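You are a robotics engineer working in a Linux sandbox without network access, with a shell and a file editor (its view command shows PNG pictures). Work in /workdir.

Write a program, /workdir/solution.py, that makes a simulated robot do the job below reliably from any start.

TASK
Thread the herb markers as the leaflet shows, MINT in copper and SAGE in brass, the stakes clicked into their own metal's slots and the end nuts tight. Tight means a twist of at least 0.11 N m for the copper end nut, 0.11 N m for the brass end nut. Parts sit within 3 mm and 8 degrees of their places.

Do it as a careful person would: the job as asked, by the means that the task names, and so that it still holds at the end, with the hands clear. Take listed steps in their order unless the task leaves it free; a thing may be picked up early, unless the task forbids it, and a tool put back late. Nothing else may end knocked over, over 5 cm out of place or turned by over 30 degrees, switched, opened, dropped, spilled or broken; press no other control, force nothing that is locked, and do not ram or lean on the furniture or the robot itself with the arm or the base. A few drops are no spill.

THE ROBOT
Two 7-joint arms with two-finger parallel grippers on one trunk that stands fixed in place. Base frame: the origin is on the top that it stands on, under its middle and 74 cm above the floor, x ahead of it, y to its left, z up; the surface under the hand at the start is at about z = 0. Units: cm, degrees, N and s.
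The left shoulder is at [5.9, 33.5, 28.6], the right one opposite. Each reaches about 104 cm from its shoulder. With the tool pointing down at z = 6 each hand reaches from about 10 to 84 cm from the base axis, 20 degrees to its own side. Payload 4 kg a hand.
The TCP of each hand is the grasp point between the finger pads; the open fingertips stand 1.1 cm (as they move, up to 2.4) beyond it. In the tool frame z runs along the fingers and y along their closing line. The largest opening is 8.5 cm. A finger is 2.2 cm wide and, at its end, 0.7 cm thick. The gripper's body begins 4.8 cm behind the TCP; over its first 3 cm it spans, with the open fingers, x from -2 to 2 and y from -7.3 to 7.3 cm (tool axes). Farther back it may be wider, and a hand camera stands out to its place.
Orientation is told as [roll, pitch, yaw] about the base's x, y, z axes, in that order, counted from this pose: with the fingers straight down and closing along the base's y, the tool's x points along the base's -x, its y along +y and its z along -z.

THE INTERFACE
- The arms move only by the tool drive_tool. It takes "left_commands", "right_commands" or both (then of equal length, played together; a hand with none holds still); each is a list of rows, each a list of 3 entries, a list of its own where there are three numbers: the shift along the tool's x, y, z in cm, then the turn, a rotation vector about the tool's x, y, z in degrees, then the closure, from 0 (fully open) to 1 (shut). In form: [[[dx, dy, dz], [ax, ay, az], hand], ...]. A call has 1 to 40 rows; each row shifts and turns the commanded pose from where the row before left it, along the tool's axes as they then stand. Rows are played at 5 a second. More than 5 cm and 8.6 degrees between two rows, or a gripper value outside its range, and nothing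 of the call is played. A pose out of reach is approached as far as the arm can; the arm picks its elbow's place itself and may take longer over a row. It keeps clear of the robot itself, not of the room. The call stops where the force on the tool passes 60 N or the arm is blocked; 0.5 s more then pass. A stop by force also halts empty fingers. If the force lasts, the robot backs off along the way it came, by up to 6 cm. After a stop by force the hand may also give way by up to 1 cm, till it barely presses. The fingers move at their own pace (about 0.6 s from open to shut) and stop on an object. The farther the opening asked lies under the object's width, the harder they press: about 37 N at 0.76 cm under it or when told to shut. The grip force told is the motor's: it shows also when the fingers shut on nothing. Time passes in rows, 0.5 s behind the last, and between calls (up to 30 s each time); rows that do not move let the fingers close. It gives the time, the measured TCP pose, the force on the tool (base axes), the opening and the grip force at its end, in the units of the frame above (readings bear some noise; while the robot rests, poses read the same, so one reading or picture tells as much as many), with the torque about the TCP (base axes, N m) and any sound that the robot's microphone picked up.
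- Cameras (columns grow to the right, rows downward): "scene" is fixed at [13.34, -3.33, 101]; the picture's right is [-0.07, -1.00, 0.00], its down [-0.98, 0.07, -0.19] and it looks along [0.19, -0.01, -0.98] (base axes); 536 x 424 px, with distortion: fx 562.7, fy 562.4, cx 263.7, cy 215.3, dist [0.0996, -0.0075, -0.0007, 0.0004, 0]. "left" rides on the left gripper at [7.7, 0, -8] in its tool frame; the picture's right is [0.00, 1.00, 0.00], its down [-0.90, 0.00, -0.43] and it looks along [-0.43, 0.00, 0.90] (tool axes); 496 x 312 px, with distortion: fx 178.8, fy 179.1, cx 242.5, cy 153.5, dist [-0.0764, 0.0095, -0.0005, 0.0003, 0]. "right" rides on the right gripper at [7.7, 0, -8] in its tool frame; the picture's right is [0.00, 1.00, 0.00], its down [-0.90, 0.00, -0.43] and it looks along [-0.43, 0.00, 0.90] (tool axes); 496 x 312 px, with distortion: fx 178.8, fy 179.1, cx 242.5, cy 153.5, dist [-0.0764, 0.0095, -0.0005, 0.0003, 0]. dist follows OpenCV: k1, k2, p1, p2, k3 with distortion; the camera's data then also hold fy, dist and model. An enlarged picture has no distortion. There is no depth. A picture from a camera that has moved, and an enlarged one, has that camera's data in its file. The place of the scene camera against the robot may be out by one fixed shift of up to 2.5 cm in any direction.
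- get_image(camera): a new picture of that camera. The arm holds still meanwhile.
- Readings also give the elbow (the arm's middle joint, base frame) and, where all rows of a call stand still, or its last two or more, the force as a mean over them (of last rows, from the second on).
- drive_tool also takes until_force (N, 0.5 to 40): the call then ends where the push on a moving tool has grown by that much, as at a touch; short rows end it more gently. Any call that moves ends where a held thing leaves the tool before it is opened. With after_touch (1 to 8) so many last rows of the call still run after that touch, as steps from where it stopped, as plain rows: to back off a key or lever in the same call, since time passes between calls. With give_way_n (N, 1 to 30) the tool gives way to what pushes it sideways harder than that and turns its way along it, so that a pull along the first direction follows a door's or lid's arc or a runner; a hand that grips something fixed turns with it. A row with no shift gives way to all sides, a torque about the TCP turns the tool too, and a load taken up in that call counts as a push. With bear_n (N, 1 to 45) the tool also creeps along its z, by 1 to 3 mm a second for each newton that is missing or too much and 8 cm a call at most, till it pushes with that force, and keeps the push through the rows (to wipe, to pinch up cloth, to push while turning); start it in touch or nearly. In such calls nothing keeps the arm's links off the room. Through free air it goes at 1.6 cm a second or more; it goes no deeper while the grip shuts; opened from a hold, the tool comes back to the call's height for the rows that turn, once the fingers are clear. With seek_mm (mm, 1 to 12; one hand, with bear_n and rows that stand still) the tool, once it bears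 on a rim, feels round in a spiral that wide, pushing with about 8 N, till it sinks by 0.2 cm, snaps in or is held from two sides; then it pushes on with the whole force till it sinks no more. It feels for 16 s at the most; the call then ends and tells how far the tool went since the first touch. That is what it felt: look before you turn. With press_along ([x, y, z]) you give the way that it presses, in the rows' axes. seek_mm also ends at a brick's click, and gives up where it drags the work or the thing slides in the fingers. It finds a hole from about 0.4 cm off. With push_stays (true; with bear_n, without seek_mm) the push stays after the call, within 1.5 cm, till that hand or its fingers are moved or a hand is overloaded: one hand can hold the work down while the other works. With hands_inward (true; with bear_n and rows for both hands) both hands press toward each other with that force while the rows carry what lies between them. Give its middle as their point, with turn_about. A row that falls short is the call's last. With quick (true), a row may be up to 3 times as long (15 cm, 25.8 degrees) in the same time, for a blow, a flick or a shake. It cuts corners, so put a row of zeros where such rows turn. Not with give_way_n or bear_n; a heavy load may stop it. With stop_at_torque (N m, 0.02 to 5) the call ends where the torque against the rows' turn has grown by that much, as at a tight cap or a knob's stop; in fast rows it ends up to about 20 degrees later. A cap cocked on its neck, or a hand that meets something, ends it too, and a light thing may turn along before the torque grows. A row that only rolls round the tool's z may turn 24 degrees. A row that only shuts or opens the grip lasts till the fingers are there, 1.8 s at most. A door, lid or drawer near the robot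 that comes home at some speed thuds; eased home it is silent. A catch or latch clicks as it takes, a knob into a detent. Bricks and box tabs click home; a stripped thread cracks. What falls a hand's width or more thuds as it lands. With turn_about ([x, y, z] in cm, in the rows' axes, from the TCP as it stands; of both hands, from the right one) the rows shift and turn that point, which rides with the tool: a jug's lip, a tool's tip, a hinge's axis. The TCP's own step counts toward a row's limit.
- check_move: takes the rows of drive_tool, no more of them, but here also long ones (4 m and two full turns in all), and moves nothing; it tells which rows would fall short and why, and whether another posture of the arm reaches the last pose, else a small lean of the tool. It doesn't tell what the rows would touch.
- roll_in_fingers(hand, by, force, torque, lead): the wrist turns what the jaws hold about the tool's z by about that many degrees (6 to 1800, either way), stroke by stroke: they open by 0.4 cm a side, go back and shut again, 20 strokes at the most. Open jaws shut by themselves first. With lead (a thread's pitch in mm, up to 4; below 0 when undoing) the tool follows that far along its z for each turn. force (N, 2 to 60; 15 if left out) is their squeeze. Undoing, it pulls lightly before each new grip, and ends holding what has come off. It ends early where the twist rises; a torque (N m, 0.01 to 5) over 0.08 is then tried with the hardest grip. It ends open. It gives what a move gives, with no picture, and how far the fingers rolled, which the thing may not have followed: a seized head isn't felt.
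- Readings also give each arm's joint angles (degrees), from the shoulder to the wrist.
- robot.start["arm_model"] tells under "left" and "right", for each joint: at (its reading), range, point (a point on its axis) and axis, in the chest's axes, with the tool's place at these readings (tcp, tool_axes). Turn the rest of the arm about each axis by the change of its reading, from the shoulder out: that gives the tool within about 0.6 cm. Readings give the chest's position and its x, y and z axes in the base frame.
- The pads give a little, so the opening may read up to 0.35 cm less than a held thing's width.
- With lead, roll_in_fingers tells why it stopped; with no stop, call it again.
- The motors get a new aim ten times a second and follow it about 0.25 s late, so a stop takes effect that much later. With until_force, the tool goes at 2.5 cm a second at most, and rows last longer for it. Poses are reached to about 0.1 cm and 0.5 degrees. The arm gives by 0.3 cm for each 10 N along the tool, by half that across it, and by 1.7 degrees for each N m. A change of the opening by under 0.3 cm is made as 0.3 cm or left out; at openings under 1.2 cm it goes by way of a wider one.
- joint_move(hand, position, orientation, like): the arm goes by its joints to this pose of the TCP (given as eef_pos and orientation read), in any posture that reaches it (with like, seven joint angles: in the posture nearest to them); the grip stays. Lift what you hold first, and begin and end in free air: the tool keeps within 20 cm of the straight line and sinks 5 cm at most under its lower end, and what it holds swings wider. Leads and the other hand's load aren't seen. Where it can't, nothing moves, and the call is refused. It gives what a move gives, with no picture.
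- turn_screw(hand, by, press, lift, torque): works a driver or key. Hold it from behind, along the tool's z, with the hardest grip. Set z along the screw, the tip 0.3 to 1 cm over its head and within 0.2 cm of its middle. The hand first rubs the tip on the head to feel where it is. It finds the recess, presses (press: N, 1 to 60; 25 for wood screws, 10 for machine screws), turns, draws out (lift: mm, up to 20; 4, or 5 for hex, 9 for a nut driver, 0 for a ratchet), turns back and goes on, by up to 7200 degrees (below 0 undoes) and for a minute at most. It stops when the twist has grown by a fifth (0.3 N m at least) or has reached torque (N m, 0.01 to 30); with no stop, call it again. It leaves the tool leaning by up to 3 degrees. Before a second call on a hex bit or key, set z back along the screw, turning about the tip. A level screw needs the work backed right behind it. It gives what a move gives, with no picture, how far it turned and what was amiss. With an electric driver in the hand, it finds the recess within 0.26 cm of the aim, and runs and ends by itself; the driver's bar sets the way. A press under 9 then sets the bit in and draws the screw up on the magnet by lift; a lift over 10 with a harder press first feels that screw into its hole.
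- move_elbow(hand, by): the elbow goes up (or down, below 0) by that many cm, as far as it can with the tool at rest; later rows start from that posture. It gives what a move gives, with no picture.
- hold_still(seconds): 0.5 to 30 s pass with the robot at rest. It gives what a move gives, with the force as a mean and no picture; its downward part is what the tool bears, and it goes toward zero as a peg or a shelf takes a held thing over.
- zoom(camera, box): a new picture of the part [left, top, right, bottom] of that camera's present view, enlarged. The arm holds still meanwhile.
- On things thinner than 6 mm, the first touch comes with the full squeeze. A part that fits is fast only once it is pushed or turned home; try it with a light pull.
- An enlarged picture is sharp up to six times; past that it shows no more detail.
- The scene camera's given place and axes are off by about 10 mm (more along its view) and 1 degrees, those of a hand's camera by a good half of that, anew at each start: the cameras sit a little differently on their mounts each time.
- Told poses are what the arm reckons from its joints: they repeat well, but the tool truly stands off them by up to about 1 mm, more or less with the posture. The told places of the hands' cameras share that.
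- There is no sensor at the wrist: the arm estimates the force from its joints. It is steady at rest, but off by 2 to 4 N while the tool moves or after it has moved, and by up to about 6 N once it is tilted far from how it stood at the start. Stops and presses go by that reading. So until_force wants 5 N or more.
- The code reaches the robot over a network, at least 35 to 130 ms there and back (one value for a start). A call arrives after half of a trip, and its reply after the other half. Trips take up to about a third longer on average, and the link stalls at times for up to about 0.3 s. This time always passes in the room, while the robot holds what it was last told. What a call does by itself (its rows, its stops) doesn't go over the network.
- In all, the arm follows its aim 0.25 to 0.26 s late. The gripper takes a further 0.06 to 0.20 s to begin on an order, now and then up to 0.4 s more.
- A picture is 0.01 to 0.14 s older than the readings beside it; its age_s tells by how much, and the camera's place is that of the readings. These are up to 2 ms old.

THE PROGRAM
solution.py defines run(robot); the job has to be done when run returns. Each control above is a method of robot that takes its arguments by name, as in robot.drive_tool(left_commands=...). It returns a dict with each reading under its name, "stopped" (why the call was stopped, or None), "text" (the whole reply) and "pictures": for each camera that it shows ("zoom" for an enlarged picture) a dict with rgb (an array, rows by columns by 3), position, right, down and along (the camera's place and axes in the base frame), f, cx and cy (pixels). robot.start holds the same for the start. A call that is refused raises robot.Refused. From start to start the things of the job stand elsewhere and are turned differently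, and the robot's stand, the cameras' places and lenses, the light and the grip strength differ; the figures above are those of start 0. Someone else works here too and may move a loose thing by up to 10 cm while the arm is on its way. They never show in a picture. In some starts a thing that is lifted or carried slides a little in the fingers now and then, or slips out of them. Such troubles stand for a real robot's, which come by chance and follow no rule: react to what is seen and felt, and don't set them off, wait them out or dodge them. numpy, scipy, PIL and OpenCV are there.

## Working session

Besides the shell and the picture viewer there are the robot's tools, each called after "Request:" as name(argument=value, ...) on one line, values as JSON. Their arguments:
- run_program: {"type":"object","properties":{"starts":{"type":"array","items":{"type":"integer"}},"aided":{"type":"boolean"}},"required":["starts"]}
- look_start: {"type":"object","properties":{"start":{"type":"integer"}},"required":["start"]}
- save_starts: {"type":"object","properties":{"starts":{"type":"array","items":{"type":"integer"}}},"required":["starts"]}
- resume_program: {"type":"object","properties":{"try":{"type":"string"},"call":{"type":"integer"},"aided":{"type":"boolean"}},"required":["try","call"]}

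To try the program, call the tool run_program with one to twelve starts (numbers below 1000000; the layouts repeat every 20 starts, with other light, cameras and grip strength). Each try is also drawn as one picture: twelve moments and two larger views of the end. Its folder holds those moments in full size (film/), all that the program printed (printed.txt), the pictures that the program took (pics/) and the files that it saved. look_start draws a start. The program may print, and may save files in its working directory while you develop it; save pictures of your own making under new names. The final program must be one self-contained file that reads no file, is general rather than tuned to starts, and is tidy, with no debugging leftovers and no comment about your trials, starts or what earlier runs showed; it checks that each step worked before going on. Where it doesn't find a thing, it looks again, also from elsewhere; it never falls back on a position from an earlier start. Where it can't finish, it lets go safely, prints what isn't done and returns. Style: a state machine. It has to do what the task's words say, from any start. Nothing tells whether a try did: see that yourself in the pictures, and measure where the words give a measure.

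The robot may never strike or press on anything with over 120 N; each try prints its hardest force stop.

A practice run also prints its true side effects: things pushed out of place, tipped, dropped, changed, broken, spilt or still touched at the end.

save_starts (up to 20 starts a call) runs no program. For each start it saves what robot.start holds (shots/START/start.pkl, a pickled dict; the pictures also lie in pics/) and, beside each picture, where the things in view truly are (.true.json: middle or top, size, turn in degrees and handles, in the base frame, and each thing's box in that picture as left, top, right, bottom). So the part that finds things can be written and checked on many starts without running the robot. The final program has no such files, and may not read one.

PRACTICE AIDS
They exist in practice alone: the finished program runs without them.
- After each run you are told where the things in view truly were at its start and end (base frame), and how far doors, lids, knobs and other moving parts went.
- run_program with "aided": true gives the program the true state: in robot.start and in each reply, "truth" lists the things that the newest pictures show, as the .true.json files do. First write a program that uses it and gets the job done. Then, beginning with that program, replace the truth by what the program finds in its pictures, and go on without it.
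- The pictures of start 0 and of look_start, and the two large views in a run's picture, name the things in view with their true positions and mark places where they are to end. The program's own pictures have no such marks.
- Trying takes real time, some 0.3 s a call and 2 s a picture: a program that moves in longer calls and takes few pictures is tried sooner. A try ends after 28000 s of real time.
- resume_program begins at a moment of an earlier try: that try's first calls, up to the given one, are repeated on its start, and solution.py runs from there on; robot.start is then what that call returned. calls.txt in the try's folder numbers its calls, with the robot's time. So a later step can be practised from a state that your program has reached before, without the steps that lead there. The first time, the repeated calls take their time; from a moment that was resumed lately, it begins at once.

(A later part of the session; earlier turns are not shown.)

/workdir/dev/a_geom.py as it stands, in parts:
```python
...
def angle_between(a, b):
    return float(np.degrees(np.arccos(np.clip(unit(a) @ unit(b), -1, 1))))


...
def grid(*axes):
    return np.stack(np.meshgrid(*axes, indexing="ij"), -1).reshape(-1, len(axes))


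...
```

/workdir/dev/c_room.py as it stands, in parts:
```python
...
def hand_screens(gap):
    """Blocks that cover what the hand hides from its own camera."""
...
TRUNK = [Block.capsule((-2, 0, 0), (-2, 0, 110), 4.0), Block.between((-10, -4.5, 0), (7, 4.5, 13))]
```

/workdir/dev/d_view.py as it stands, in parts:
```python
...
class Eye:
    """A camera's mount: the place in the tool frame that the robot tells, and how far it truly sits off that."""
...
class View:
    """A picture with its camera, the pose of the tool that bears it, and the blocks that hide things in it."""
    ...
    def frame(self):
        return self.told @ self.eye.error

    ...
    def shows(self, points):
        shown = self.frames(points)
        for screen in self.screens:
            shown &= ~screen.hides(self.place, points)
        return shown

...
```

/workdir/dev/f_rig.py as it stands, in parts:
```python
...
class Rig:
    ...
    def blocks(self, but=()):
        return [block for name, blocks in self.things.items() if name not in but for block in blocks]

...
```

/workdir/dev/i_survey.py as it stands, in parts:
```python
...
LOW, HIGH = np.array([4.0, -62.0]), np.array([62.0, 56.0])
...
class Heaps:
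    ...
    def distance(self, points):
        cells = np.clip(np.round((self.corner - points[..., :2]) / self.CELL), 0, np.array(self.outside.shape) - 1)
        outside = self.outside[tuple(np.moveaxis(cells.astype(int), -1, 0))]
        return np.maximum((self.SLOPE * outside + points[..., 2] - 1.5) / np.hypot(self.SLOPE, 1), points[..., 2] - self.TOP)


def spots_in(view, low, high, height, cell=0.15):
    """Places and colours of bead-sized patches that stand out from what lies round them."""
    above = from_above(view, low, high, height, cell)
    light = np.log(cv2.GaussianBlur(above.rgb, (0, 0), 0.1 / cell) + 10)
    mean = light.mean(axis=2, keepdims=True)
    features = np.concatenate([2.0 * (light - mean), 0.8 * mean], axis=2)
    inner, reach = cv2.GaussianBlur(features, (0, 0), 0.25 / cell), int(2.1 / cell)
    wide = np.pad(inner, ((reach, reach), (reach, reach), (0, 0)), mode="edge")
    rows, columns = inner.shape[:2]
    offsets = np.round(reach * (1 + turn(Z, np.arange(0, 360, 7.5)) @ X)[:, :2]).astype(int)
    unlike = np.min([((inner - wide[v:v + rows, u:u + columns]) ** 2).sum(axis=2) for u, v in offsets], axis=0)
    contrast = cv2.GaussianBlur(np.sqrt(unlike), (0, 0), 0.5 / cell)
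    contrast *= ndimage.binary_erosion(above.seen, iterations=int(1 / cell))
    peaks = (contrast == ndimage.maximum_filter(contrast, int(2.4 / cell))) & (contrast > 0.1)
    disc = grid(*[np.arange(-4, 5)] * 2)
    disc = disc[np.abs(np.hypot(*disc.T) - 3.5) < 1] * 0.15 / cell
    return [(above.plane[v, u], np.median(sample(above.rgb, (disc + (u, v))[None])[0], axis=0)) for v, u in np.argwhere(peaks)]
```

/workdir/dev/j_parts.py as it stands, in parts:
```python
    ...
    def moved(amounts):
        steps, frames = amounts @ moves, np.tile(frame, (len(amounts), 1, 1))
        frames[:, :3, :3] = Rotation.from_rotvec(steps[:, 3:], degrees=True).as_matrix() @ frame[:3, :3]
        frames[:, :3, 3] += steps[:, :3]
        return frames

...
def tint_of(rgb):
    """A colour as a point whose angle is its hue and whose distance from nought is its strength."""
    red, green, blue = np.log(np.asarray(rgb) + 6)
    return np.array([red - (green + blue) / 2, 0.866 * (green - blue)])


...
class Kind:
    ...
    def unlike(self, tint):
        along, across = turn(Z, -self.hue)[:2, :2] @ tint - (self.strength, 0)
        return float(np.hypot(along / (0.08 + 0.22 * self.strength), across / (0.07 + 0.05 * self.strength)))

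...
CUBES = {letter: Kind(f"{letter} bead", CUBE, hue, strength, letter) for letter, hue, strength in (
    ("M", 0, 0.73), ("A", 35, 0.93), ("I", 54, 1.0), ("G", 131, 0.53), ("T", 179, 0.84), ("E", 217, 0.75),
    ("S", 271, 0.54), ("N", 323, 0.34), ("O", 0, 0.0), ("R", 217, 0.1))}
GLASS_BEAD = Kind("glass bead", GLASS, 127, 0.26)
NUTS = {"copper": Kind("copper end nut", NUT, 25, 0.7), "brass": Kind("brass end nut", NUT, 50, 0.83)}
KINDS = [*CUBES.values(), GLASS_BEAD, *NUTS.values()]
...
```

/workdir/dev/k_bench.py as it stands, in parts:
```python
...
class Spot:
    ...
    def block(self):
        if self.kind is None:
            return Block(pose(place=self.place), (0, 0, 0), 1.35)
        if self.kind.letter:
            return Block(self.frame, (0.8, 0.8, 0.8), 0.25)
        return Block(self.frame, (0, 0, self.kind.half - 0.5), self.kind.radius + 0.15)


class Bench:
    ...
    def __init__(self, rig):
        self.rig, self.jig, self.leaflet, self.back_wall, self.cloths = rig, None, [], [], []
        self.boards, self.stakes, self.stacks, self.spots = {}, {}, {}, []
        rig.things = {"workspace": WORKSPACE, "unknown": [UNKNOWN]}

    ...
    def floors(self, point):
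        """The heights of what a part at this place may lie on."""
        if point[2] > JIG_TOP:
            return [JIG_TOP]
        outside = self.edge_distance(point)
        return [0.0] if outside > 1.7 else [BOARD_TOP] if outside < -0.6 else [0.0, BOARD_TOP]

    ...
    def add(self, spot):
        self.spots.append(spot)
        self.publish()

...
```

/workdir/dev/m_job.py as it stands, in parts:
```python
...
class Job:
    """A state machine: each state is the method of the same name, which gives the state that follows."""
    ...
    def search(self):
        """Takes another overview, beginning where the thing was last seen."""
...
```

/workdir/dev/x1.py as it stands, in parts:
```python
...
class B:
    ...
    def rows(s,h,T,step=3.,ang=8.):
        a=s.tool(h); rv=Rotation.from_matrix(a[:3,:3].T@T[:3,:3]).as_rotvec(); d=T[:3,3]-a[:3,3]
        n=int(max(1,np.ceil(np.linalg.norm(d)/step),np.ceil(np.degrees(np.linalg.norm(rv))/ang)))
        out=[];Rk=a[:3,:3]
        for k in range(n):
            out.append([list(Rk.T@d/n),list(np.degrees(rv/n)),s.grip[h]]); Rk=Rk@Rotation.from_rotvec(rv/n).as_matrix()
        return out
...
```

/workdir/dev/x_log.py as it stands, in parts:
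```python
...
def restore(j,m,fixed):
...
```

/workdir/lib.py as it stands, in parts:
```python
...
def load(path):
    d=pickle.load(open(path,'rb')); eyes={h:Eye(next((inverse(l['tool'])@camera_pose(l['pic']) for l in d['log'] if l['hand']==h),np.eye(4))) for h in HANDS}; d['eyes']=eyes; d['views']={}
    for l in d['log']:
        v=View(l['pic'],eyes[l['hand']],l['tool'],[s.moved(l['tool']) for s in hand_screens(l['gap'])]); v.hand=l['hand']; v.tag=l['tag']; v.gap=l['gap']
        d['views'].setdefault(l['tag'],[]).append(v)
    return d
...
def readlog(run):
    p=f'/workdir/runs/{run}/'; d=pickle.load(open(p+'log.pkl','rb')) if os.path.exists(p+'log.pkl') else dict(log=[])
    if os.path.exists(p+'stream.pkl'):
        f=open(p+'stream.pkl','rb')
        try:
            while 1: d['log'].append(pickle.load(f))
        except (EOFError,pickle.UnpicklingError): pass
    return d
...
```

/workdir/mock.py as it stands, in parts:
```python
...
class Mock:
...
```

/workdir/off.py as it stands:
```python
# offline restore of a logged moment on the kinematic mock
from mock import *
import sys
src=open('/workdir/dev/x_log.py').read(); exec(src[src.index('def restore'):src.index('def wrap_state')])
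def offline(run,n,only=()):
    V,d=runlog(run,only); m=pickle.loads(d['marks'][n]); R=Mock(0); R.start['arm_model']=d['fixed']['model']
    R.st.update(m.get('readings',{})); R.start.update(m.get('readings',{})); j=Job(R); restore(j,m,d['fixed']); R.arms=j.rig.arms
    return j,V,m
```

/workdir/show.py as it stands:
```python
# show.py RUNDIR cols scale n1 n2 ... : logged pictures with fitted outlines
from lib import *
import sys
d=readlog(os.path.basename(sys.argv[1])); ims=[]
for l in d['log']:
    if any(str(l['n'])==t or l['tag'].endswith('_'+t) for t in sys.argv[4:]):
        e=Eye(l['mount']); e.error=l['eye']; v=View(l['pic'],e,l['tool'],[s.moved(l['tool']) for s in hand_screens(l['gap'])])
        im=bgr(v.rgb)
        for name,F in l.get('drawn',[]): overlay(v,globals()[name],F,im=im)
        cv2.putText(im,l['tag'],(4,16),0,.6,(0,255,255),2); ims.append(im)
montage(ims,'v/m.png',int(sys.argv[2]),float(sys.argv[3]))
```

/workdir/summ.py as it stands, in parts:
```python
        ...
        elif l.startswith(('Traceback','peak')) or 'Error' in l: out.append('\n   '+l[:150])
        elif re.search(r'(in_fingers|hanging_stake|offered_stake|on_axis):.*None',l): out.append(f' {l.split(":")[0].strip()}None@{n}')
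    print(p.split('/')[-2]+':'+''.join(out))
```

```bash
cd /workdir && n=$(grep -n "== SET_DOWN after #458" runs/020_start5/trace.txt | cut -d: -f1); sed -n "$((n-22)),$((n+45))p" runs/020_start5/trace.txt | grep -v "zoom" | cut -c1-230
```

```text
== NEXT_STEP after #445 t=798 : M bead on the copper stake
== FIND_PART after #445 t=798 : M bead on the copper stake
  #446 t=800 joint_move left  -> [40.27  8.81 13.46] z[-0. -0. -1.] yaw -135 gap 3.01 F[0.1 0.2 1. ] 
  #448 t=802 drive_tool left  -> [30.47 18.69 13.52] z[-0. -0. -1.] yaw -135 gap 3.01 F[ 0.8 -1.6  1.5] 
    recognise: [37.91 16.26  0.9 ] floors [0.0] -> M bead [38.15 16.47  0.91] z[0.95 0.31 0.  ] head 0.0 level True [truth red letter bead err [ 0.05 -0.03  0.01] yaw -71.0]
== FIND_PART after #449 t=802 : M bead on the copper stake
== PICK_PART after #449 t=802 : M bead on the copper stake
    plan_grasp: left cost 12.3 tool z[ 0.16  0.05 -0.98] y[ 0.31 -0.95  0.  ] opening 3.4 held [0.   0.   2.21] z[ 0.98 -0.    0.17]
  #450 t=807 joint_move left  -> [39.99 40.   32.03] z[ 0. -0. -1.] yaw -150 gap 3.01 F[ 0.5 -0.6  0.8] 
    plan_grasp: right cost 12.5 tool z[ 0.16  0.05 -0.98] y[ 0.31 -0.95  0.  ] opening 3.4 held [0.   0.   2.21] z[ 0.98 -0.    0.17]
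  #451 t=809 drive_tool left  -> [39.98 39.97 32.01] z[ 0. -0. -1.] yaw -150 gap 3.4 F[ 0.4 -0.8  0.9] 
  #452 t=814 joint_move left  -> [36.76 16.02  8.93] z[ 0.17  0.06 -0.98] yaw -162 gap 3.4 F[0.8 1.  1.2] 
    follow: share 0.78 moved [-0.03 -0.03 -0.  ] 59.1 [truth red letter bead err [ 0.02 -0.06 -0.  ] yaw -71.0]
  #454 t=815 drive_tool left  -> [37.34 16.18  5.37] z[ 0.16  0.05 -0.99] yaw -163 gap 3.4 F[-0.3 -1.   1. ] 
  #455 t=817 drive_tool left {'until_force': 6.0} -> [37.69 16.34  3.06] z[ 0.16  0.05 -0.98] yaw -163 gap 3.4 F[ 1.4 -1.   2.2] 
  #456 t=818 drive_tool left  -> [37.73 16.34  3.08] z[ 0.16  0.05 -0.98] yaw -163 gap 1.8 F[ 0.8 -0.5  1.7] 
    in_fingers: agree 0.66 held [-0.07  0.04  2.21] z[0.98 0.   0.17] change [-0.07  0.04  0.  ] 0.0 [truth red letter bead err [ 0.04  0.   -0.01] yaw -72.0]
  #458 t=820 drive_tool left  -> [37.66 16.3  10.09] z[ 0.16  0.05 -0.98] yaw -163 gap 1.8 F[ 0.3 -0.6  0.4] 
== SET_DOWN after #458 t=820 : M bead on the copper stake
  #459 t=822 joint_move left  -> [35.66  7.96 10.11] z[ 0.17 -0.   -0.98] yaw -180 gap 1.8 F[0.7 0.1 0.6] 
    in_fingers: agree 0.78 held [-0.1   0.04  2.21] z[0.98 0.   0.17] change [-0.03  0.    0.  ] 0.0 [truth red letter bead err [-0.05 -0.09 -0.09] yaw -89.0]
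  #461 t=823 drive_tool left  -> [35.62  8.02  5.09] z[ 0.17 -0.   -0.98] yaw -180 gap 1.8 F[0.4 0.4 1.6] 
  #462 t=825 drive_tool left {'until_force': 6.0} -> [35.61  8.05  3.08] z[ 0.17 -0.   -0.98] yaw -180 gap 1.8 F[ 0.2 -1.2  2. ] 
  #463 t=826 drive_tool left  -> [35.65  8.06  3.08] z[ 0.17 -0.   -0.98] yaw -180 gap 3.2 F[ 1.1 -1.1  2.3] 
  #464 t=828 drive_tool left  -> [35.64  8.04 10.14] z[ 0.17 -0.   -0.98] yaw -180 gap 3.2 F[ 1.3 -0.5 -0.9] 
== FIND_PART after #464 t=828 : M bead on the copper stake
  #465 t=830 joint_move left  -> [32.33  0.95 13.47] z[-0.  0. -1.] yaw -180 gap 3.2 F[ 0.9 -0.6  2.1] 
  #467 t=832 drive_tool left  -> [32.25 14.99 13.46] z[-0. -0. -1.] yaw -180 gap 3.2 F[-0.6 -0.3  0.3] 
    recognise: [35.9   8.    0.88] floors [0.0] -> M bead [36.07  8.05  0.8 ] z[1.   0.01 0.  ] head 0.0 level True [truth red letter bead err [ 0.07 -0.05 -0.1 ] yaw -90.0]
== FIND_PART after #468 t=832 : M bead on the copper stake
== PICK_PART after #468 t=832 : M bead on the copper stake
    plan_grasp: left cost 12.2 tool z[ 0.  0. -1.] y[ 0.01 -1.    0.  ] opening 3.4 held [0.   0.   2.21] z[1. 0. 0.]
  #469 t=836 joint_move left  -> [40.01 39.95 32.02] z[ 0.  0. -1.] yaw -150 gap 3.2 F[ 0.6 -1.4  1. ] 
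    plan_grasp: right cost 12.4 tool z[ 0.09  0.   -1.  ] y[ 0.01 -1.    0.  ] opening 3.4 held [0.   0.   2.21] z[1.   0.   0.09]
  #470 t=838 drive_tool left  -> [40.   40.   31.98] z[ 0.  0. -1.] yaw -150 gap 3.53 F[1.2 0.5 0.8] 
  #471 t=842 joint_move left  -> [36.07  8.02  9.07] z[ 0.  0. -1.] yaw -180 gap 3.53 F[-1.5 -0.1  0.9] 
    follow: share 0.79 moved [-0.01 -0.03  0.  ] 121.9 [truth red letter bead err [ 0.05 -0.08  0.  ] yaw -90.0]
  #473 t=843 drive_tool left  -> [36.03  8.01  5.49] z[-0.01  0.   -1.  ] yaw -179 gap 3.53 F[0.7 0.5 2. ] 
  #474 t=845 drive_tool left {'until_force': 6.0} -> [36.05  8.    3.09] z[-0.01  0.   -1.  ] yaw -179 gap 3.53 F[0.2 0.2 0.1] 
  #475 t=846 drive_tool left  -> [36.04  7.99  3.1 ] z[-0.  0. -1.] yaw -179 gap 1.8 F[ 0.4 -0.4  0.4] 
    in_fingers: agree 0.64 held [0.04 0.04 2.21] z[1. 0. 0.] change [0.04 0.04 0.  ] 0.0 [truth red letter bead err [ 0.08 -0.04 -0.01] yaw -88.0]
  #477 t=848 drive_tool left  -> [36.06  8.05 10.2 ] z[-0. -0. -1.] yaw -179 gap 1.8 F[ 1.   0.7 -0.4] 
== SET_DOWN after #477 t=848 : M bead on the copper stake
  #478 t=850 joint_move left  -> [36.04  8.04 10.13] z[-0.  0. -1.] yaw 150 gap 1.8 F[0.4 0.3 0.6] 
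    in_fingers: agree 0.72 held [0.01 0.04 2.21] z[1. 0. 0.] change [-0.04  0.    0.  ] 0.0 [truth red letter bead err [0.02 0.01 0.02] yaw -120.0]
  #480 t=852 drive_tool left  -> [35.96  8.07  5.14] z[-0.  0. -1.] yaw 150 gap 1.8 F[0.4 1.  0.8] 
  #481 t=854 drive_tool left {'until_force': 6.0} -> [35.99  7.99  3.11] z[-0.  0. -1.] yaw 150 gap 1.8 F[0.3 0.1 0.2] 
  #482 t=855 drive_tool left  -> [36.    8.    3.12] z[-0.  0. -1.] yaw 150 gap 3.2 F[0.2 0.1 0.2] 
  #483 t=856 drive_tool left  -> [35.93  8.03 10.21] z[-0.  0. -1.] yaw 150 gap 3.2 F[1.1 1.4 0.5] 
== FIND_PART after #483 t=856 : M bead on the copper stake
  #484 t=858 joint_move left  -> [32.38  0.94 13.55] z[-0. -0. -1.] yaw 180 gap 3.2 F[0.9 0.5 0.7] 
  #486 t=860 drive_tool left  -> [32.38 14.93 13.48] z[-0. -0. -1.] yaw 180 gap 3.2 F[0.  0.  1.7] 
    recognise: [35.97  7.96  0.9 ] floors [0.0] -> M bead [36.08  7.95  0.95] z[ 0.87 -0.49  0.  ] head 60.4 level True [truth red letter bead err [ 0.08 -0.05  0.05] yaw -120.0]
== FIND_PART after #487 t=860 : M bead on the copper stake
== PICK_PART after #487 t=860 : M bead on the copper stake
    plan_grasp: left cost 12.1 tool z[ 0.  0. -1.] y[-0.49 -0.87  0.  ] opening 3.4 held [0.   0.   2.21] z[ 1. -0.  0.]
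```

```bash
cd /workdir && f(){ n=$(grep -n "== $2 after #$3" runs/020_start$1/trace.txt | head -1 | cut -d: -f1); sed -n "$((n-$4)),$((n+$5))p" runs/020_start$1/trace.txt | grep -v "zoom\|joint_move\|drive_tool left  ->\|drive_tool right  ->" | cut -c1-230; }; f 7 SET_DOWN 155 20 60; echo; f 7 SET_DOWN 219 20 60
```

```text
    recognise: [ 35.25 -15.37   1.7 ] floors [0.0, 0.8] -> glass bead [ 35.4  -15.05   0.82] z[-0.04 -1.   -0.  ] head -2.3 level True [truth round glass bead err [-0.   -0.05 -0.08] yaw 177.0]
  cpu 4.2
== FIND_PART after #146 t=372 : glass bead on the brass stake
== PICK_PART after #146 t=372 : glass bead on the brass stake
    plan_grasp: right cost 13.0 tool z[-0.  0. -1.] y[ 1.   -0.04 -0.  ] opening 3.4 held [-0.7   0.    2.11] z[ 1.  0. -0.]
    plan_grasp: left cost 13.1 tool z[-0.  0. -1.] y[-1.    0.04  0.  ] opening 3.4 held [0.7  0.   2.11] z[-1.  0. -0.]
    follow: share 0.74 moved [0.01 0.   0.  ] -0.6 [truth round glass bead err [ 0.   -0.05  0.02] yaw 177.0]
  #152 t=399 drive_tool right {'until_force': 6.0} -> [ 35.47 -14.38   3.05] z[ 0. -0. -1.] yaw -92 gap 3.49 F[ 2.5 -2.  -0.5] 
    in_fingers: agree 0.80 held [-0.65  0.02  2.11] z[1. 0. 0.] change [0.05 0.02 0.  ] 0.0 [truth round glass bead err [ 0.08 -0.03  0.05] yaw 178.0]
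  cpu 14.1
== SET_DOWN after #155 t=402 : glass bead on the brass stake
    in_fingers: agree 0.78 held [-0.66  0.03  2.11] z[1. 0. 0.] change [-0.  0.  0.] 0.0 [truth round glass bead err [0.05 0.02 0.12] yaw 180.0]
  #159 t=407 drive_tool right {'until_force': 6.0} -> [ 41.96 -11.38   3.07] z[-0.  0. -1.] yaw -90 gap 1.68 F[ 0.2 -0.5  1.2] 
== FIND_PART after #161 t=410 : glass bead on the brass stake
    recognise: [ 41.98 -12.03   0.95] floors [0.0] -> glass bead [ 41.99 -12.05   0.87] z[-0.01 -1.   -0.  ] head -0.4 level True [truth round glass bead err [ 0.09 -0.05 -0.03] yaw 180.0]
== FIND_PART after #165 t=413 : glass bead on the brass stake
== PICK_PART after #165 t=413 : glass bead on the brass stake
    plan_grasp: right cost 7.7 tool z[ 0.    0.5  -0.87] y[-1.    0.01  0.  ] opening 3.4 held [0.   0.   2.31] z[-0.87  0.    0.5 ]
    follow: share 0.73 moved [-0.    0.01  0.  ] -0.3 [truth round glass bead err [ 0.09 -0.04  0.02] yaw 180.0]
  #170 t=427 drive_tool right {'until_force': 6.0} -> [ 42.   -13.15   2.95] z[ 0.    0.5  -0.87] yaw 90 gap 3.51 F[ 0.5 -2.1  0.1] 
    in_fingers: agree 0.64 held [0.04 0.03 2.31] z[-0.87 -0.    0.5 ] change [0.04 0.03 0.  ] 0.0 [truth round glass bead err [ 0.06 -0.03  0.02] yaw 180.0]
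== SET_DOWN after #173 t=429 : glass bead on the brass stake
    in_fingers: agree 0.69 held [0.04 0.03 2.31] z[-0.87 -0.    0.5 ] change [-0.01  0.   -0.  ] 0.0 [truth round glass bead err [ 0.09 -0.01  0.02] yaw 127.0]
  #178 t=446 drive_tool right {'until_force': 6.0} -> [17.66 -7.01  2.43] z[-0.71  0.41 -0.57] yaw -30 gap 1.68 F[ 3.3 -1.7 -0.5] 
== FIND_PART after #180 t=448 : glass bead on the brass stake
    recognise: [16.01 -6.03  1.14] floors [0.0] -> glass bead [16.17 -6.25  0.61] z[0. 0. 1.] head -0.0 level True [truth round glass bead err [ 0.07 -0.05  0.01] yaw 126.0]
== FIND_PART after #184 t=453 : glass bead on the brass stake
== PICK_PART after #184 t=453 : glass bead on the brass stake
    plan_grasp: right cost 0.2 tool z[-0.  0. -1.] y[-0.97  0.26  0.  ] opening 3.4 held [0.   0.   2.11] z[-0.  0. -1.]
    follow: share 0.70 moved [-0.01 -0.01  0.01] -0.0 [truth round glass bead err [ 0.06 -0.05  0.01] yaw 126.0]
  #189 t=462 drive_tool right {'until_force': 6.0} -> [16.25 -6.13  2.75] z[-0. -0. -1.] yaw 75 gap 3.51 F[ 0.5 -1.8  0.1] 
    in_fingers: agree 0.78 held [0.11 0.02 2.11] z[-0.  0. -1.] change [0.11 0.02 0.  ] 0.0 [truth round glass bead err [-0.01 -0.07  0.04] yaw 126.0]
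== THREAD after #192 t=465 : glass bead on the brass stake
    track_jig: moved 0.09786592038625333 share 0.88 [39.26  0.51  7.4 ] z[-0. -0.  1.] head 23.4

    recognise: [39.29  9.88  0.9 ] floors [0.0] -> E bead [39.24  9.84  0.88] z[ 0.2  -0.98  0.  ] head 11.8 level True [truth blue letter bead err [-0.06  0.04 -0.02] yaw 13.0]
== FIND_PART after #209 t=491 : E bead on the brass stake
== PICK_PART after #209 t=491 : E bead on the brass stake
    plan_grasp: left cost 13.4 tool z[ 0.05 -0.25 -0.97] y[-0.98 -0.2   0.  ] opening 3.4 held [0.   0.   2.21] z[ 0.97 -0.    0.26]
    plan_grasp: right cost 12.6 tool z[-0.02  0.09 -1.  ] y[0.98 0.2  0.  ] opening 3.4 held [0.   0.   2.21] z[-1.    0.   -0.09]
    follow: share 0.83 moved [ 0.06 -0.1   0.  ] 0.4 [truth blue letter bead err [ 0.   -0.06  0.  ] yaw 13.0]
  #216 t=512 drive_tool right {'until_force': 6.0} -> [39.3   9.57  3.07] z[-0.02  0.09 -1.  ] yaw -78 gap 3.4 F[ 0.3 -0.7  0.7] 
    in_fingers: agree 0.76 held [-0.05  0.02  2.21] z[-1.   -0.   -0.09] change [-0.05  0.02 -0.  ] 0.0 [truth blue letter bead err [ 0.09 -0.08  0.  ] yaw -129.0]
  cpu 6.4
== SET_DOWN after #219 t=515 : E bead on the brass stake
    in_fingers: agree 0.70 held [-0.05  0.01  2.21] z[-1.   -0.   -0.09] change [-0. -0.  0.] 0.0 [truth blue letter bead err [ 0.06 -0.08  0.02] yaw -127.0]
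  #223 t=520 drive_tool right {'until_force': 6.0} -> [24.04  7.89  3.14] z[-0.05  0.08 -1.  ] yaw -60 gap 1.81 F[ 3.   0.1 -0.2] 
== FIND_PART after #225 t=522 : E bead on the brass stake
    recognise: [23.98  8.02  0.93] floors [0.0] -> E bead [23.89  8.12  0.91] z[ 0.5  -0.87  0.  ] head 30.0 level True [truth blue letter bead err [-0.01  0.02  0.01] yaw -158.0]
== FIND_PART after #231 t=535 : E bead on the brass stake
== PICK_PART after #231 t=535 : E bead on the brass stake
    plan_grasp: left cost 8.9 tool z[-0.13  0.22 -0.97] y[-0.87 -0.5   0.  ] opening 3.4 held [0.   0.   2.21] z[ 0.97  0.   -0.26]
    follow: share 0.73 moved [-0.03  0.02  0.  ] 0.2 [truth blue letter bead err [-0.04  0.05  0.  ] yaw -158.0]
  #237 t=547 drive_tool left {'until_force': 6.0} -> [24.16  7.65  3.03] z[-0.13  0.22 -0.97] yaw 120 gap 3.4 F[-1.4 -0.6  0.9] 
    in_fingers: agree 0.62 held [-0.08  0.04  2.21] z[ 0.97  0.   -0.26] change [-0.08  0.04 -0.  ] 0.0 [truth blue letter bead err [-0.1   0.09  0.01] yaw -50.0]
== SET_DOWN after #240 t=550 : E bead on the brass stake
    in_fingers: agree 0.79 held [-0.07  0.05  2.21] z[ 0.97 -0.   -0.26] change [0.   0.01 0.  ] 0.0 [truth blue letter bead err [-0.02  0.14 -0.12] yaw 30.0]
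  #245 t=564 drive_tool left {'until_force': 6.0} -> [21.68  4.95  2.28] z[-0.75 -0.43 -0.5 ] yaw 30 gap 1.81 F[-0.5  2.1 -1.8] 
== FIND_PART after #247 t=566 : E bead on the brass stake
    recognise: [20.02  4.06  1.11] floors [0.0] -> E bead [20.32  4.07  0.78] z[0. 0. 1.] head 23.7 level True [truth blue letter bead err [ 0.02  0.07 -0.12] yaw 25.0]
== FIND_PART after #251 t=571 : E bead on the brass stake
== PICK_PART after #251 t=571 : E bead on the brass stake
    plan_grasp: left cost 0.2 tool z[ 0.  0. -1.] y[-0.4   0.92  0.  ] opening 3.4 held [0.   0.   2.21] z[ 0.  0. -1.]
    follow: share 0.87 moved [0.   0.08 0.01] 0.8 [truth blue letter bead err [0.02 0.14 0.01] yaw 25.0]
  #256 t=579 drive_tool left {'until_force': 6.0} -> [20.33  4.18  3.1 ] z[ 0.  0. -1.] yaw 24 gap 3.51 F[ 0.2 -0.7  0. ] 
    in_fingers: agree 0.75 held [-0.02  0.05  2.21] z[-0.  0. -1.] change [-0.02  0.05 -0.  ] 0.0 [truth blue letter bead err [ 0.03  0.11 -0.02] yaw 24.0]
== THREAD after #259 t=582 : E bead on the brass stake
```

```bash
cd /workdir && f(){ n=$(grep -n "== $2 after #$3" runs/020_start$1/trace.txt | head -1 | cut -d: -f1); sed -n "$((n-$4)),$((n+$5))p" runs/020_start$1/trace.txt | grep -v "zoom\|joint_move" | cut -c1-230; }; f 3 PICK_PART 452 4 30; echo; f 3 FIND_PART 305 1 7;  f 3 FIND_PART 542 1 16
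```

```text
  #451 t=841 drive_tool left  -> [28.82 12.52 14.27] z[-0.  0. -1.] yaw 0 gap 3.0 F[-0.5  0.2  2.4] 
    recognise: [25.3  19.48  1.7 ] floors [0.8] -> M bead [25.39 19.55  1.68] z[0. 0. 1.] head 73.7 level True [truth red letter bead err [-0.01  0.05 -0.02] yaw -17.0]
== FIND_PART after #452 t=841 : M bead on the copper stake
== PICK_PART after #452 t=841 : M bead on the copper stake
    plan_grasp: left cost 1.4 tool z[-0.08  0.02 -1.  ] y[0.28 0.96 0.  ] opening 3.4 held [0.   0.   2.21] z[ 0.09  0.   -1.  ]
  #453 t=843 drive_tool left  -> [28.82 12.56 14.29] z[-0. -0. -1.] yaw 0 gap 3.41 F[-0.4  0.3  2.5] 
    follow: share 0.74 moved [ 0.01 -0.01  0.  ] -1.1 [truth red letter bead err [0.   0.04 0.  ] yaw -17.0]
  #456 t=846 drive_tool left  -> [25.76 19.47  6.27] z[-0.08  0.03 -1.  ] yaw -18 gap 3.41 F[-1.3  0.   3.2] 
  #457 t=847 drive_tool left {'until_force': 6.0} -> [25.54 19.45  3.92] z[-0.08  0.03 -1.  ] yaw -18 gap 3.41 F[ 0.  -0.4  1.1] 
  #458 t=848 drive_tool left  -> [25.54 19.45  3.92] z[-0.08  0.03 -1.  ] yaw -18 gap 0.0 F[ 0.  -0.5  1. ] 
  SETBACK the fingers did not close on the M bead
== RECOVER after #458 t=848 : M bead on the copper stake
  #459 t=849 drive_tool left  -> [25.54 19.45  3.92] z[-0.08  0.03 -1.  ] yaw -18 gap 2.79 F[ 0.  -0.5  1.1] 
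  #460 t=850 drive_tool left  -> [25.58 19.43 10.93] z[-0.08  0.03 -1.  ] yaw -18 gap 2.79 F[ 0.7 -0.3  1.4] 
== SEARCH after #460 t=850 : M bead on the copper stake
    track_jig: moved 0.05938651812780237 share 0.83 [30.31  0.42  7.4 ] z[-0. -0.  1.] head -126.4
    take_in: stakes {} spots (42,46 co) (39,48 co) (38,16 R ) (37,21 O ) (35,8 co) (32,9 R ) (31,9 O ) (22,-4 O ) (35,-42 gl) (27,-8 R ) (24,-14 br) (24,-30 co) (38,5 R ) (26,-5 co) (54,38 N ) (29,-8 R ) (29,-2 co) (34,6 br) (28,1
== FIND_PART after #462 t=854 : M bead on the copper stake
  #465 t=860 drive_tool left  -> [35.   12.22 14.25] z[-0.  0. -1.] yaw 45 gap 2.79 F[1.  2.3 1.8] 
    recognise: [27.52 14.69  1.7 ] floors [0.8] -> M bead [27.42 14.76  1.59] z[0. 0. 1.] head 74.3 level True [truth red letter bead err [ 0.02  0.06 -0.11] yaw -15.0]
== FIND_PART after #466 t=860 : M bead on the copper stake
== PICK_PART after #466 t=860 : M bead on the copper stake
    plan_grasp: left cost 0.2 tool z[ 0.  0. -1.] y[0.27 0.96 0.  ] opening 3.4 held [0.   0.   2.21] z[ 0.  0. -1.]
  #467 t=862 drive_tool left  -> [34.99 12.28 14.29] z[-0.  0. -1.] yaw 45 gap 3.41 F[0.8 2.3 2.6] 

== NEXT_STEP after #305 t=621 : N bead on the copper stake
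== FIND_PART after #305 t=621 : N bead on the copper stake
  #309 t=628 drive_tool left  -> [44.95 48.91 13.55] z[-0.    0.5  -0.87] yaw 90 gap 3.04 F[1.6 0.  3.3] 
    recognise: [37.92 52.12  0.9 ] floors [0.0] -> None [truth purple cloth err [-8.78  3.72 -0.7 ] yaw None]
  cpu 4.2
== NEXT_STEP after #542 t=1123 : brass end nut on the brass stake
== FIND_PART after #542 t=1123 : brass end nut on the brass stake
  #546 t=1133 drive_tool left  -> [43.37  5.43 19.53] z[-0.19 -0.18 -0.97] yaw 45 gap 3.04 F[-0.1 -1.  -0.3] 
    recognise: [33.61  5.67  8.3 ] floors [7.4] -> None [truth round glass bead err [ 0.81  1.67 -0.9 ] yaw 67.0]
== SEARCH after #547 t=1133 : brass end nut on the brass stake
    track_jig: moved 0.18962699605530273 share 0.83 [30.23  0.41  7.4 ] z[0. 0. 1.] head -126.8
    take_in: stakes {} spots (42,46 co) (39,48 co) (38,16 R ) (37,21 O ) (35,8 co) (32,9 R ) (31,9 O ) (22,-4 O ) (35,-42 gl) (27,-8 R ) (38,5 R ) (26,-5 co) (54,38 N ) (29,-8 R ) (29,-2 co) (34,6 br) (32,5 br) (24,-13 A ) (26,-3 
== FIND_PART after #549 t=1138 : brass end nut on the brass stake
  #552 t=1144 drive_tool left  -> [35.24 -1.79 20.8 ] z[-0.    0.01 -1.  ] yaw -0 gap 3.04 F[1.1 0.9 1.5] 
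```

```bash
cd /workdir && cat > t46.py <<'E'
# collect overview pictures with bench state and truth
from off import *
out=[]
for run in ['020_start%d'%s for s in (0,1,2,3,5,6,7,8,9)]+['019_start4']:
    d=readlog(run)
    if not d.get('marks'): print(run,'no marks'); continue
    ns=sorted(d['marks']); last=None; cnt=0
    L=[l for l in d['log'] if l['tag'].endswith(('_survey','_search')) and 'dist' not in l['pic']]
    L=L[:3]+L[3:][::max(1,len(L)//8)]
    eyes=pickle.loads(d['marks'][ns[0]])['eyes']
    for l in L:
        n=max([k for k in ns if k<l['n']] or [ns[0]])
        out.append(dict(run=run,l=l,mark=d['marks'][n],fixed=d['fixed'],eye=eyes[l['hand']],first=l['n']<ns[0]))
    print(run,len(L),[t['name'] for t in L[0]['truth']][:30] if run.endswith('0') else '')
pickle.dump(out,open('data/overviews.pkl','wb'))
E
python3 t46.py; python3 - <<'E'
import pickle
o=pickle.load(open('/workdir/data/overviews.pkl','rb')); print(len(o)); print(o[0]['l']['truth'][3])
E
```

```text
020_start0 11 ['threading jig', 'round glass bead', 'teal letter bead', 'pink letter bead', 'yellow letter bead', 'red letter bead', 'round glass bead', 'blue letter bead', 'green letter bead', 'orange letter bead', 'purple letter bead', 'copper marker stake', 'copper end nut', 'brass marker stake', 'brass end nut', 'teal t-shirt']
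020_start1 3 
020_start2 3 
020_start3 13 
020_start5 3 
020_start6 13 
020_start7 3 
020_start8 3 
020_start9 3 
019_start4 3 
58
{'name': 'pink letter bead', 'centre': [31.5, 16.4, 1.7], 'size': [1.8, 1.8, 1.8], 'yaw': 53.0, 'tilt': 0, 'foot_top_z': [0.8, 2.6]}
```

```bash
cd /workdir && cat > t47.py <<'E'
from off import *
import sys
src=open('dev/i_survey.py').read(); s=src[src.index('def spots_in'):].replace("axis=0)) for v, u","axis=0),contrast[v,u]) for v, u").replace('def spots_in','def spots_c'); exec(s)
O=pickle.load(open('data/overviews.pkl','rb')); rows=[]
NAME={'red':'M','orange':'A','yellow':'I','green':'G','teal':'T','blue':'E','purple':'S','pink':'N','white':'O','grey':'R'}
def kind_of(t):
    n=t['name']
    if 'glass' in n: return GLASS_BEAD
    if 'nut' in n: return NUTS[n.split()[0]]
    if 'letter' in n: return CUBES[NAME[n.split()[0]]]
R=Mock(0)
for o in O:
    m=pickle.loads(o['mark']); R.start['arm_model']=o['fixed']['model']; R.st.update(m.get('readings',{})); R.start.update(m.get('readings',{})); j=Job(R); restore(j,m,o['fixed']); b=j.bench
    l=o['l']; e=Eye(l['mount']); e.error=o['eye']
    v=View(l['pic'],e,l['tool'],[s.moved(l['tool']) for s in hand_screens(l['gap'])]+j.rig.screens+TRUNK)
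    ray=v.frame[:3,2]; mid=v.place-ray*v.place[2]/ray[2]
    low, high = np.maximum(mid[:2] - 32, LOW), np.minimum(mid[:2] + 32, HIGH)
    T=[(kind_of(t),np.array(t['centre'])) for t in l['truth'] if kind_of(t) and t['centre'][2]<5]
    solid = j.rig.blocks(but=("workspace", "boards", *b.spots)); got=set()
    for place,colour,c in spots_c(v,low,high,1.6):
        floor = max(b.floors(place)); place = place + (v.place - place) * (floor + 1.2 - place[2]) / (v.place[2] - place[2]) - 0.3 * Z
        if min(block.distance(place + 0.6 * Z) for block in solid) <= 0.45: continue
        d=[np.linalg.norm((place-p)[:2]) for k,p in T]; i=int(np.argmin(d)) if d else -1; tint=tint_of(colour)
        slant=angle_between(v.place-place,Z)
        if d and d[i]<1.3: got.add(i); rows.append((o['run'],l['n'],T[i][0].name,c,T[i][0].unlike(tint),d[i],slant,place))
        else:
            k=min([k for k in KINDS if k.letter not in('O','R')],key=lambda k:k.unlike(tint)); rows.append((o['run'],l['n'],'false '+k.name,c,k.unlike(tint),min(d or [99]),slant,place))
    for i,(k,p) in enumerate(T):
        if i not in got and v.shows(p+grid((-2,0,2),(-2,0,2),[0])).all() and (p[:2]>low).all() and (p[:2]<high).all(): print('MISSED',o['run'],l['n'],k.name,p,'slant %.0f'%angle_between(v.place-p,Z))
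pickle.dump(rows,open('data/spotrows.pkl','wb'))
t=np.array([r[3:7] for r in rows if not r[2].startswith('false')]); f=np.array([r[3:7] for r in rows if r[2].startswith('false')])
q=[0,2,5,25,50,75,95,98,100]
print(len(t),len(f)); print('true contrast',np.percentile(t[:,0],q)); print('false contrast',np.percentile(f[:,0],q)); print('true unlike',np.percentile(t[:,1],q)); print('false unlike',np.percentile(f[:,1],q)); print('dist',np.percentile(t[:,2],q))
for r in sorted([r for r in rows if not r[2].startswith('false')],key=lambda r:r[3])[:14]: print(r[0],r[1],r[2],np.array(r[3:7]))
for r in sorted([r for r in rows if not r[2].startswith('false')],key=lambda r:-r[4])[:14]: print(r[0],r[1],r[2],np.array(r[3:7]))
E
python3 t47.py
```

```text
MISSED 020_start0 11 brass end nut [ 25.5 -29.9   0.9] slant 35
MISSED 020_start0 289 brass end nut [ 25.5 -29.9   0.9] slant 34
MISSED 020_start2 11 G bead [24.1 30.9  1.2] slant 36
MISSED 020_start6 11 G bead [34.6 31.   0.9] slant 35
MISSED 020_start6 353 G bead [34.6 31.   0.9] slant 35
MISSED 020_start6 419 M bead [31.4  5.5  0.9] slant 30
MISSED 020_start6 433 M bead [31.4  5.5  0.9] slant 30
MISSED 020_start6 447 M bead [31.4  5.5  0.9] slant 30
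MISSED 020_start6 461 M bead [31.4  5.5  0.9] slant 30
MISSED 020_start6 475 M bead [31.4  5.5  0.9] slant 30
MISSED 020_start6 489 M bead [31.4  5.5  0.9] slant 30
MISSED 020_start8 3 glass bead [37.2 -9.3  0.9] slant 37
MISSED 020_start8 11 E bead [15.3 26.5  0.9] slant 35
MISSED 020_start8 11 copper end nut [ 26.6 -31.1   0.9] slant 35
376 306
true contrast [0.17 0.2  0.27 0.48 0.65 0.85 1.1  1.26 1.37]
false contrast [0.1  0.1  0.11 0.13 0.15 0.35 0.62 0.63 0.84]
true unlike [0.03 0.11 0.17 0.38 0.63 0.97 1.48 1.83 2.87]
false unlike [0.26 0.54 0.96 1.57 1.9  2.06 2.4  2.46 2.51]
dist [0.   0.02 0.05 0.12 0.2  0.34 0.81 0.96 1.27]
020_start5 7 glass bead [ 0.17  0.72  0.27 16.61]
020_start3 7 glass bead [ 0.17  0.66  0.66 21.75]
020_start6 7 glass bead [ 0.17  1.25  0.13 21.86]
020_start0 551 N bead [ 0.18  1.81  0.85 36.05]
020_start9 11 glass bead [ 0.19  0.36  0.24 28.64]
020_start8 7 glass bead [ 0.19  0.68  0.41 19.12]
020_start8 11 glass bead [ 0.19  0.43  0.76 13.81]
020_start9 7 glass bead [ 0.19  0.6   0.18 16.31]
019_start4 7 glass bead [ 0.2   2.35  0.42 16.73]
020_start5 11 glass bead [ 0.21  0.66  0.07 35.05]
020_start8 7 glass bead [ 0.22  1.13  0.32 16.25]
020_start3 7 glass bead [ 0.22  0.74  0.38 18.02]
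020_start7 7 glass bead [ 0.22  0.95  0.32 12.71]
019_start4 11 glass bead [ 0.23  0.83  0.68 32.43]
019_start4 7 glass bead [ 0.27  2.87  0.3  16.78]
019_start4 7 glass bead [ 0.2   2.35  0.42 16.73]
020_start6 11 M bead [0.29 2.09 0.08 7.29]
020_start6 353 M bead [0.3  2.02 0.02 7.16]
020_start0 200 glass bead [ 0.35  1.99  0.4  19.4 ]
020_start3 89 G bead [ 0.44  1.9   0.15 14.56]
020_start6 7 M bead [ 0.47  1.87  0.95 32.09]
020_start3 94 G bead [0.52 1.84 0.03 9.99]
020_start0 551 N bead [ 0.18  1.81  0.85 36.05]
020_start8 3 A bead [ 0.41  1.81  0.66 11.41]
020_start3 87 G bead [0.5  1.81 0.1  9.73]
020_start6 257 M bead [ 0.35  1.73  0.23 24.59]
020_start5 3 M bead [ 0.33  1.72  0.21 13.03]
020_start9 7 copper end nut [ 0.5   1.66  0.56 19.02]
```

```bash
cd /workdir && python3 - <<'E'
s=open('summ.py').read()
s=s.replace("""        elif re.search(r'(in_fingers|hanging""","""        elif 'in_fingers: agree' in l:
            m=re.search(r'change \\[(.*?)\\] ([\\d.]+)',l); c=[float(x) for x in m[1].split()]
            if max(map(abs,c))>(.3 if cur=='PICK_PART' else .15) or float(m[2])>4: out.append(f' slid@{n}({cur[:4]} {c} {m[2]})')
        elif 'hanging_stake: share' in l and 'None' not in l:
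            m=re.search(r'foot moved \\[(.*?)\\]',l); c=[float(x) for x in m[1].split()]
            if max(map(abs,c))>.3: out.append(f' swung@{n}{c}')
        elif re.search(r'(in_fingers|hanging""")
s=s.replace("    print(p.split('/')[-2]+':'+''.join(out))","    t=''.join(out); print(p.split('/')[-2]+':'+(t if len(t)<1500 else t[:1100]+' ... '+t[-300:]))")
open('summ.py','w').write(s)
E
python3 summ.py 020 | grep -o "^0[0-9]*_start[0-9]*\|slid@[^)]*)\|swung@[^]]*]"; python3 summ.py 019 | grep -o "^0[0-9]*_start[0-9]*\|slid@[^)]*)\|swung@[^]]*]"
```

```text
020_start0
swung@138[-0.87, -0.05, 0.6]
swung@151[1.08, 0.07, -0.55]
slid@503(PICK [0.48, -0.0, -0.31] 19.0)
020_start1
020_start2
020_start3
slid@566(THRE [-0.09, -0.01, 0.9] 26.0)
020_start5
020_start6
020_start7
swung@99[0.48, -0.01, -0.31]
swung@99[-0.37, -0.08, 0.27]
slid@443(PICK [-0.03, 0.03, -0.42] 0.8)
020_start8
swung@106[0.17, -0.33, -0.51]
020_start9
019_start0
019_start3
019_start4
slid@404(PICK [-0.07, 0.01, -0.09] 4.8)
019_start6
```

```bash
cd /workdir && f(){ n=$(grep -n "== $2 after #$3" runs/020_start$1/trace.txt | head -1 | cut -d: -f1); sed -n "$((n-$4)),$((n+$5))p" runs/020_start$1/trace.txt | cut -c1-230; }; f 3 THREAD 566 7 22; f 7 INSERT 99 0 22; python3 show.py runs/020_start3 4 .7 565 568 569 570 572 573
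```

```text
    follow: share 0.78 moved [ 0.07 -0.04  0.  ] -0.0 [truth brass end nut err [0.05 0.03 0.  ] yaw -146.0]
  #562 t=1176 drive_tool right  -> [ 24.27 -12.92   5.12] z[-0.01  0.   -1.  ] yaw 90 gap 3.31 F[-0.7  0.5 -0.1] 
  #563 t=1178 drive_tool right {'until_force': 6.0} -> [ 24.35 -12.86   2.68] z[-0.01  0.   -1.  ] yaw 90 gap 3.31 F[-0.2  0.   0.4] 
  #564 t=1179 drive_tool right  -> [ 24.34 -12.86   2.68] z[ 0. -0. -1.] yaw 90 gap 1.68 F[-0.1  1.6  0.2] 
  #565 zoom right
    in_fingers: agree 0.68 held [ 0.69 -0.05  1.82] z[ 0. -0. -1.] change [-0.01 -0.05  0.  ] 0.0 [truth brass end nut err [ 0.1   0.04 -0.04] yaw -146.0]
  #566 t=1180 drive_tool right  -> [ 24.35 -12.88   9.73] z[-0.  0. -1.] yaw 90 gap 1.68 F[0.1 0.5 0.1] 
== THREAD after #566 t=1180 : brass end nut on the brass stake
  #567 t=1184 joint_move right  -> [29.7  -5.93 38.05] z[-0.01 -0.11 -0.99] yaw 56 gap 1.68 F[ 0.6 -0.9 -0.6] 
  #568 t=1187 joint_move right  -> [33.52  4.29 23.48] z[-0. -0. -1.] yaw 25 gap 1.68 F[ 0.1 -0.4 -0.4] 
  #569 zoom right
    track_jig: moved 0.10802751551513075 share 0.85 [30.15  0.34  7.4 ] z[0. 0. 1.] head -126.9
  #570 zoom right
    in_fingers: agree 0.86 held [ 0.6  -0.06  2.71] z[ 0.44 -0.   -0.9 ] change [-0.09 -0.01  0.9 ] 26.0 [truth brass end nut err [ 0.09 -0.02 -0.93] yaw 149.0]
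== SET_DOWN after #570 t=1187 : brass end nut on the brass stake
  #571 t=1189 joint_move right  -> [33.54  4.33 30.02] z[ 0.  0. -1.] yaw 25 gap 1.68 F[-0.1 -0.3  0. ] 
  #572 t=1191 joint_move right  -> [ 39.45 -10.8   10.06] z[-0.37  0.21 -0.91] yaw -30 gap 1.68 F[-1.9  2.1 -1. ] 
  #573 zoom right
    in_fingers: agree 0.77 held [ 0.6  -0.05  2.72] z[ 0.44 -0.   -0.9 ] change [-0.    0.01  0.  ] 0.0 [truth brass end nut err [-0.35  0.1  -0.84] yaw 92.0]
  #574 t=1192 drive_tool right  -> [ 39.54 -10.79   5.2 ] z[-0.37  0.21 -0.91] yaw -30 gap 1.68 F[-0.6  1.3  0.4] 
  #575 t=1194 drive_tool right {'until_force': 6.0} -> [ 39.51 -10.8    3.19] z[-0.37  0.21 -0.91] yaw -30 gap 1.68 F[-1.9  1.1 -0.8] 
  #576 t=1195 drive_tool right  -> [ 39.52 -10.8    3.2 ] z[-0.37  0.21 -0.91] yaw -30 gap 3.08 F[-1.8  1.1 -0.5] 
  #577 t=1196 drive_tool right  -> [ 39.52 -10.74  10.27] z[-0.36  0.21 -0.91] yaw -30 gap 3.08 F[-0.6  1.8  0. ] 
== FIND_PART after #577 t=1196 : brass end nut on the brass stake
  #578 t=1198 joint_move right  -> [41.58 -3.01 13.64] z[-0.  0. -1.] yaw -0 gap 3.08 F[-1.2  0.6  0.2] 
  #579 zoom right
  #580 t=1200 drive_tool right  -> [ 41.54 -17.04  13.57] z[-0.  0. -1.] yaw -0 gap 3.08 F[ 0.4  1.5 -1.1] 
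  #581 zoom right
    recognise: [ 38.01 -10.     0.99] floors [0.0] -> brass end nut [37.63 -9.67  0.78] z[-0. -0.  1.] head 0.0 level True [truth brass end nut err [ 0.03  0.03 -0.12] yaw 88.0]
== FIND_PART after #581 t=1200 : brass end nut on the brass stake
== INSERT after #99 t=290 : brass stake in its slot
  #100 t=293 joint_move right  -> [ 40.05 -40.01  31.97] z[ 0.  0. -1.] yaw 120 gap 3.56 F[ 1.8 -0.8 -1.1] 
  #101 zoom left
    hanging_stake: share 0.46 change [-0.21 -0.01 -0.38  0.03  2.09  1.58] foot moved [ 0.48 -0.01 -0.31]
  #102 t=296 joint_move left  -> [35.17 -1.09 23.64] z[-0.03 -0.01 -1.  ] yaw 22 gap 0.48 F[ 0.6 -1.4 -1.4] 
  #103 zoom left
    track_jig: moved 0.03227355649991658 share 0.76 [39.27  0.69  7.4 ] z[-0. -0.  1.] head 24.0
  #104 zoom left
    hanging_stake: share 0.70 change [ 0.18 -0.04  0.27 -0.33 -1.79  2.63] foot moved [-0.37 -0.08  0.27]
  #105 t=298 drive_tool left  -> [35.17 -1.13 21.14] z[-0.   -0.01 -1.  ] yaw 20 gap 0.48 F[-0.4  0.7  0.3] 
  #106 zoom left
    hanging_stake: share 0.75 change [ 0.   -0.01  0.02 -0.01 -0.04 -0.42] foot moved [-0.01  0.01  0.02]
  #107 t=298 drive_tool left  -> [35.13 -1.17 20.43] z[-0.   -0.01 -1.  ] yaw 20 gap 0.48 F[-0.6  0.7  1.3] 
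  #108 t=300 drive_tool left {'until_force': 6.0} -> [35.09 -1.25 19.95] z[-0.   -0.01 -1.  ] yaw 20 gap 0.48 F[-0.4  1.3  1.2] stopped in row 6 (left hand): the force on the tool changed by as much as was asked; the commanded pos
  #109 t=319 drive_tool left {'bear_n': 8, 'seek_mm': 4, 'press_along': [-0.0, 0.01, 1.0]} -> [35.16 -1.14 13.51] z[-0.   -0.01 -1.  ] yaw 20 gap 0.48 F[-0.3 -0.6  0.7] the left tool went since the first touch: [0.03, 0.09, -6.4] 
== PRESS after #109 t=319 : brass stake in its slot
  #110 t=320 drive_tool left  -> [35.15 -1.14 13.51] z[-0.   -0.01 -1.  ] yaw 20 gap 0.48 F[-1.1  1.3  6.9] 
  #111 t=321 drive_tool left  -> [35.15 -1.14 13.51] z[-0.   -0.01 -1.  ] yaw 20 gap 0.48 F[-0.1 -0.3  0.6] 
  #112 t=322 drive_tool left  -> [35.15 -1.12 13.51] z[-0.   -0.02 -1.  ] yaw 20 gap 3.0 F[ 0.3  0.1 -0.4] 
  #113 t=324 drive_tool left  -> [35.05 -1.03 24.34] z[-0.   -0.02 -1.  ] yaw 20 gap 3.0 F[ 0.1 -1.6 -1.4] 
== CHECK after #113 t=324 : brass stake in its slot
  #114 t=325 drive_tool left  -> [29.42 -3.03 24.36] z[-0.   -0.01 -1.  ] yaw 20 gap 3.0 F[ 2.1 -0.1 -1.1] 
  #115 zoom left
```

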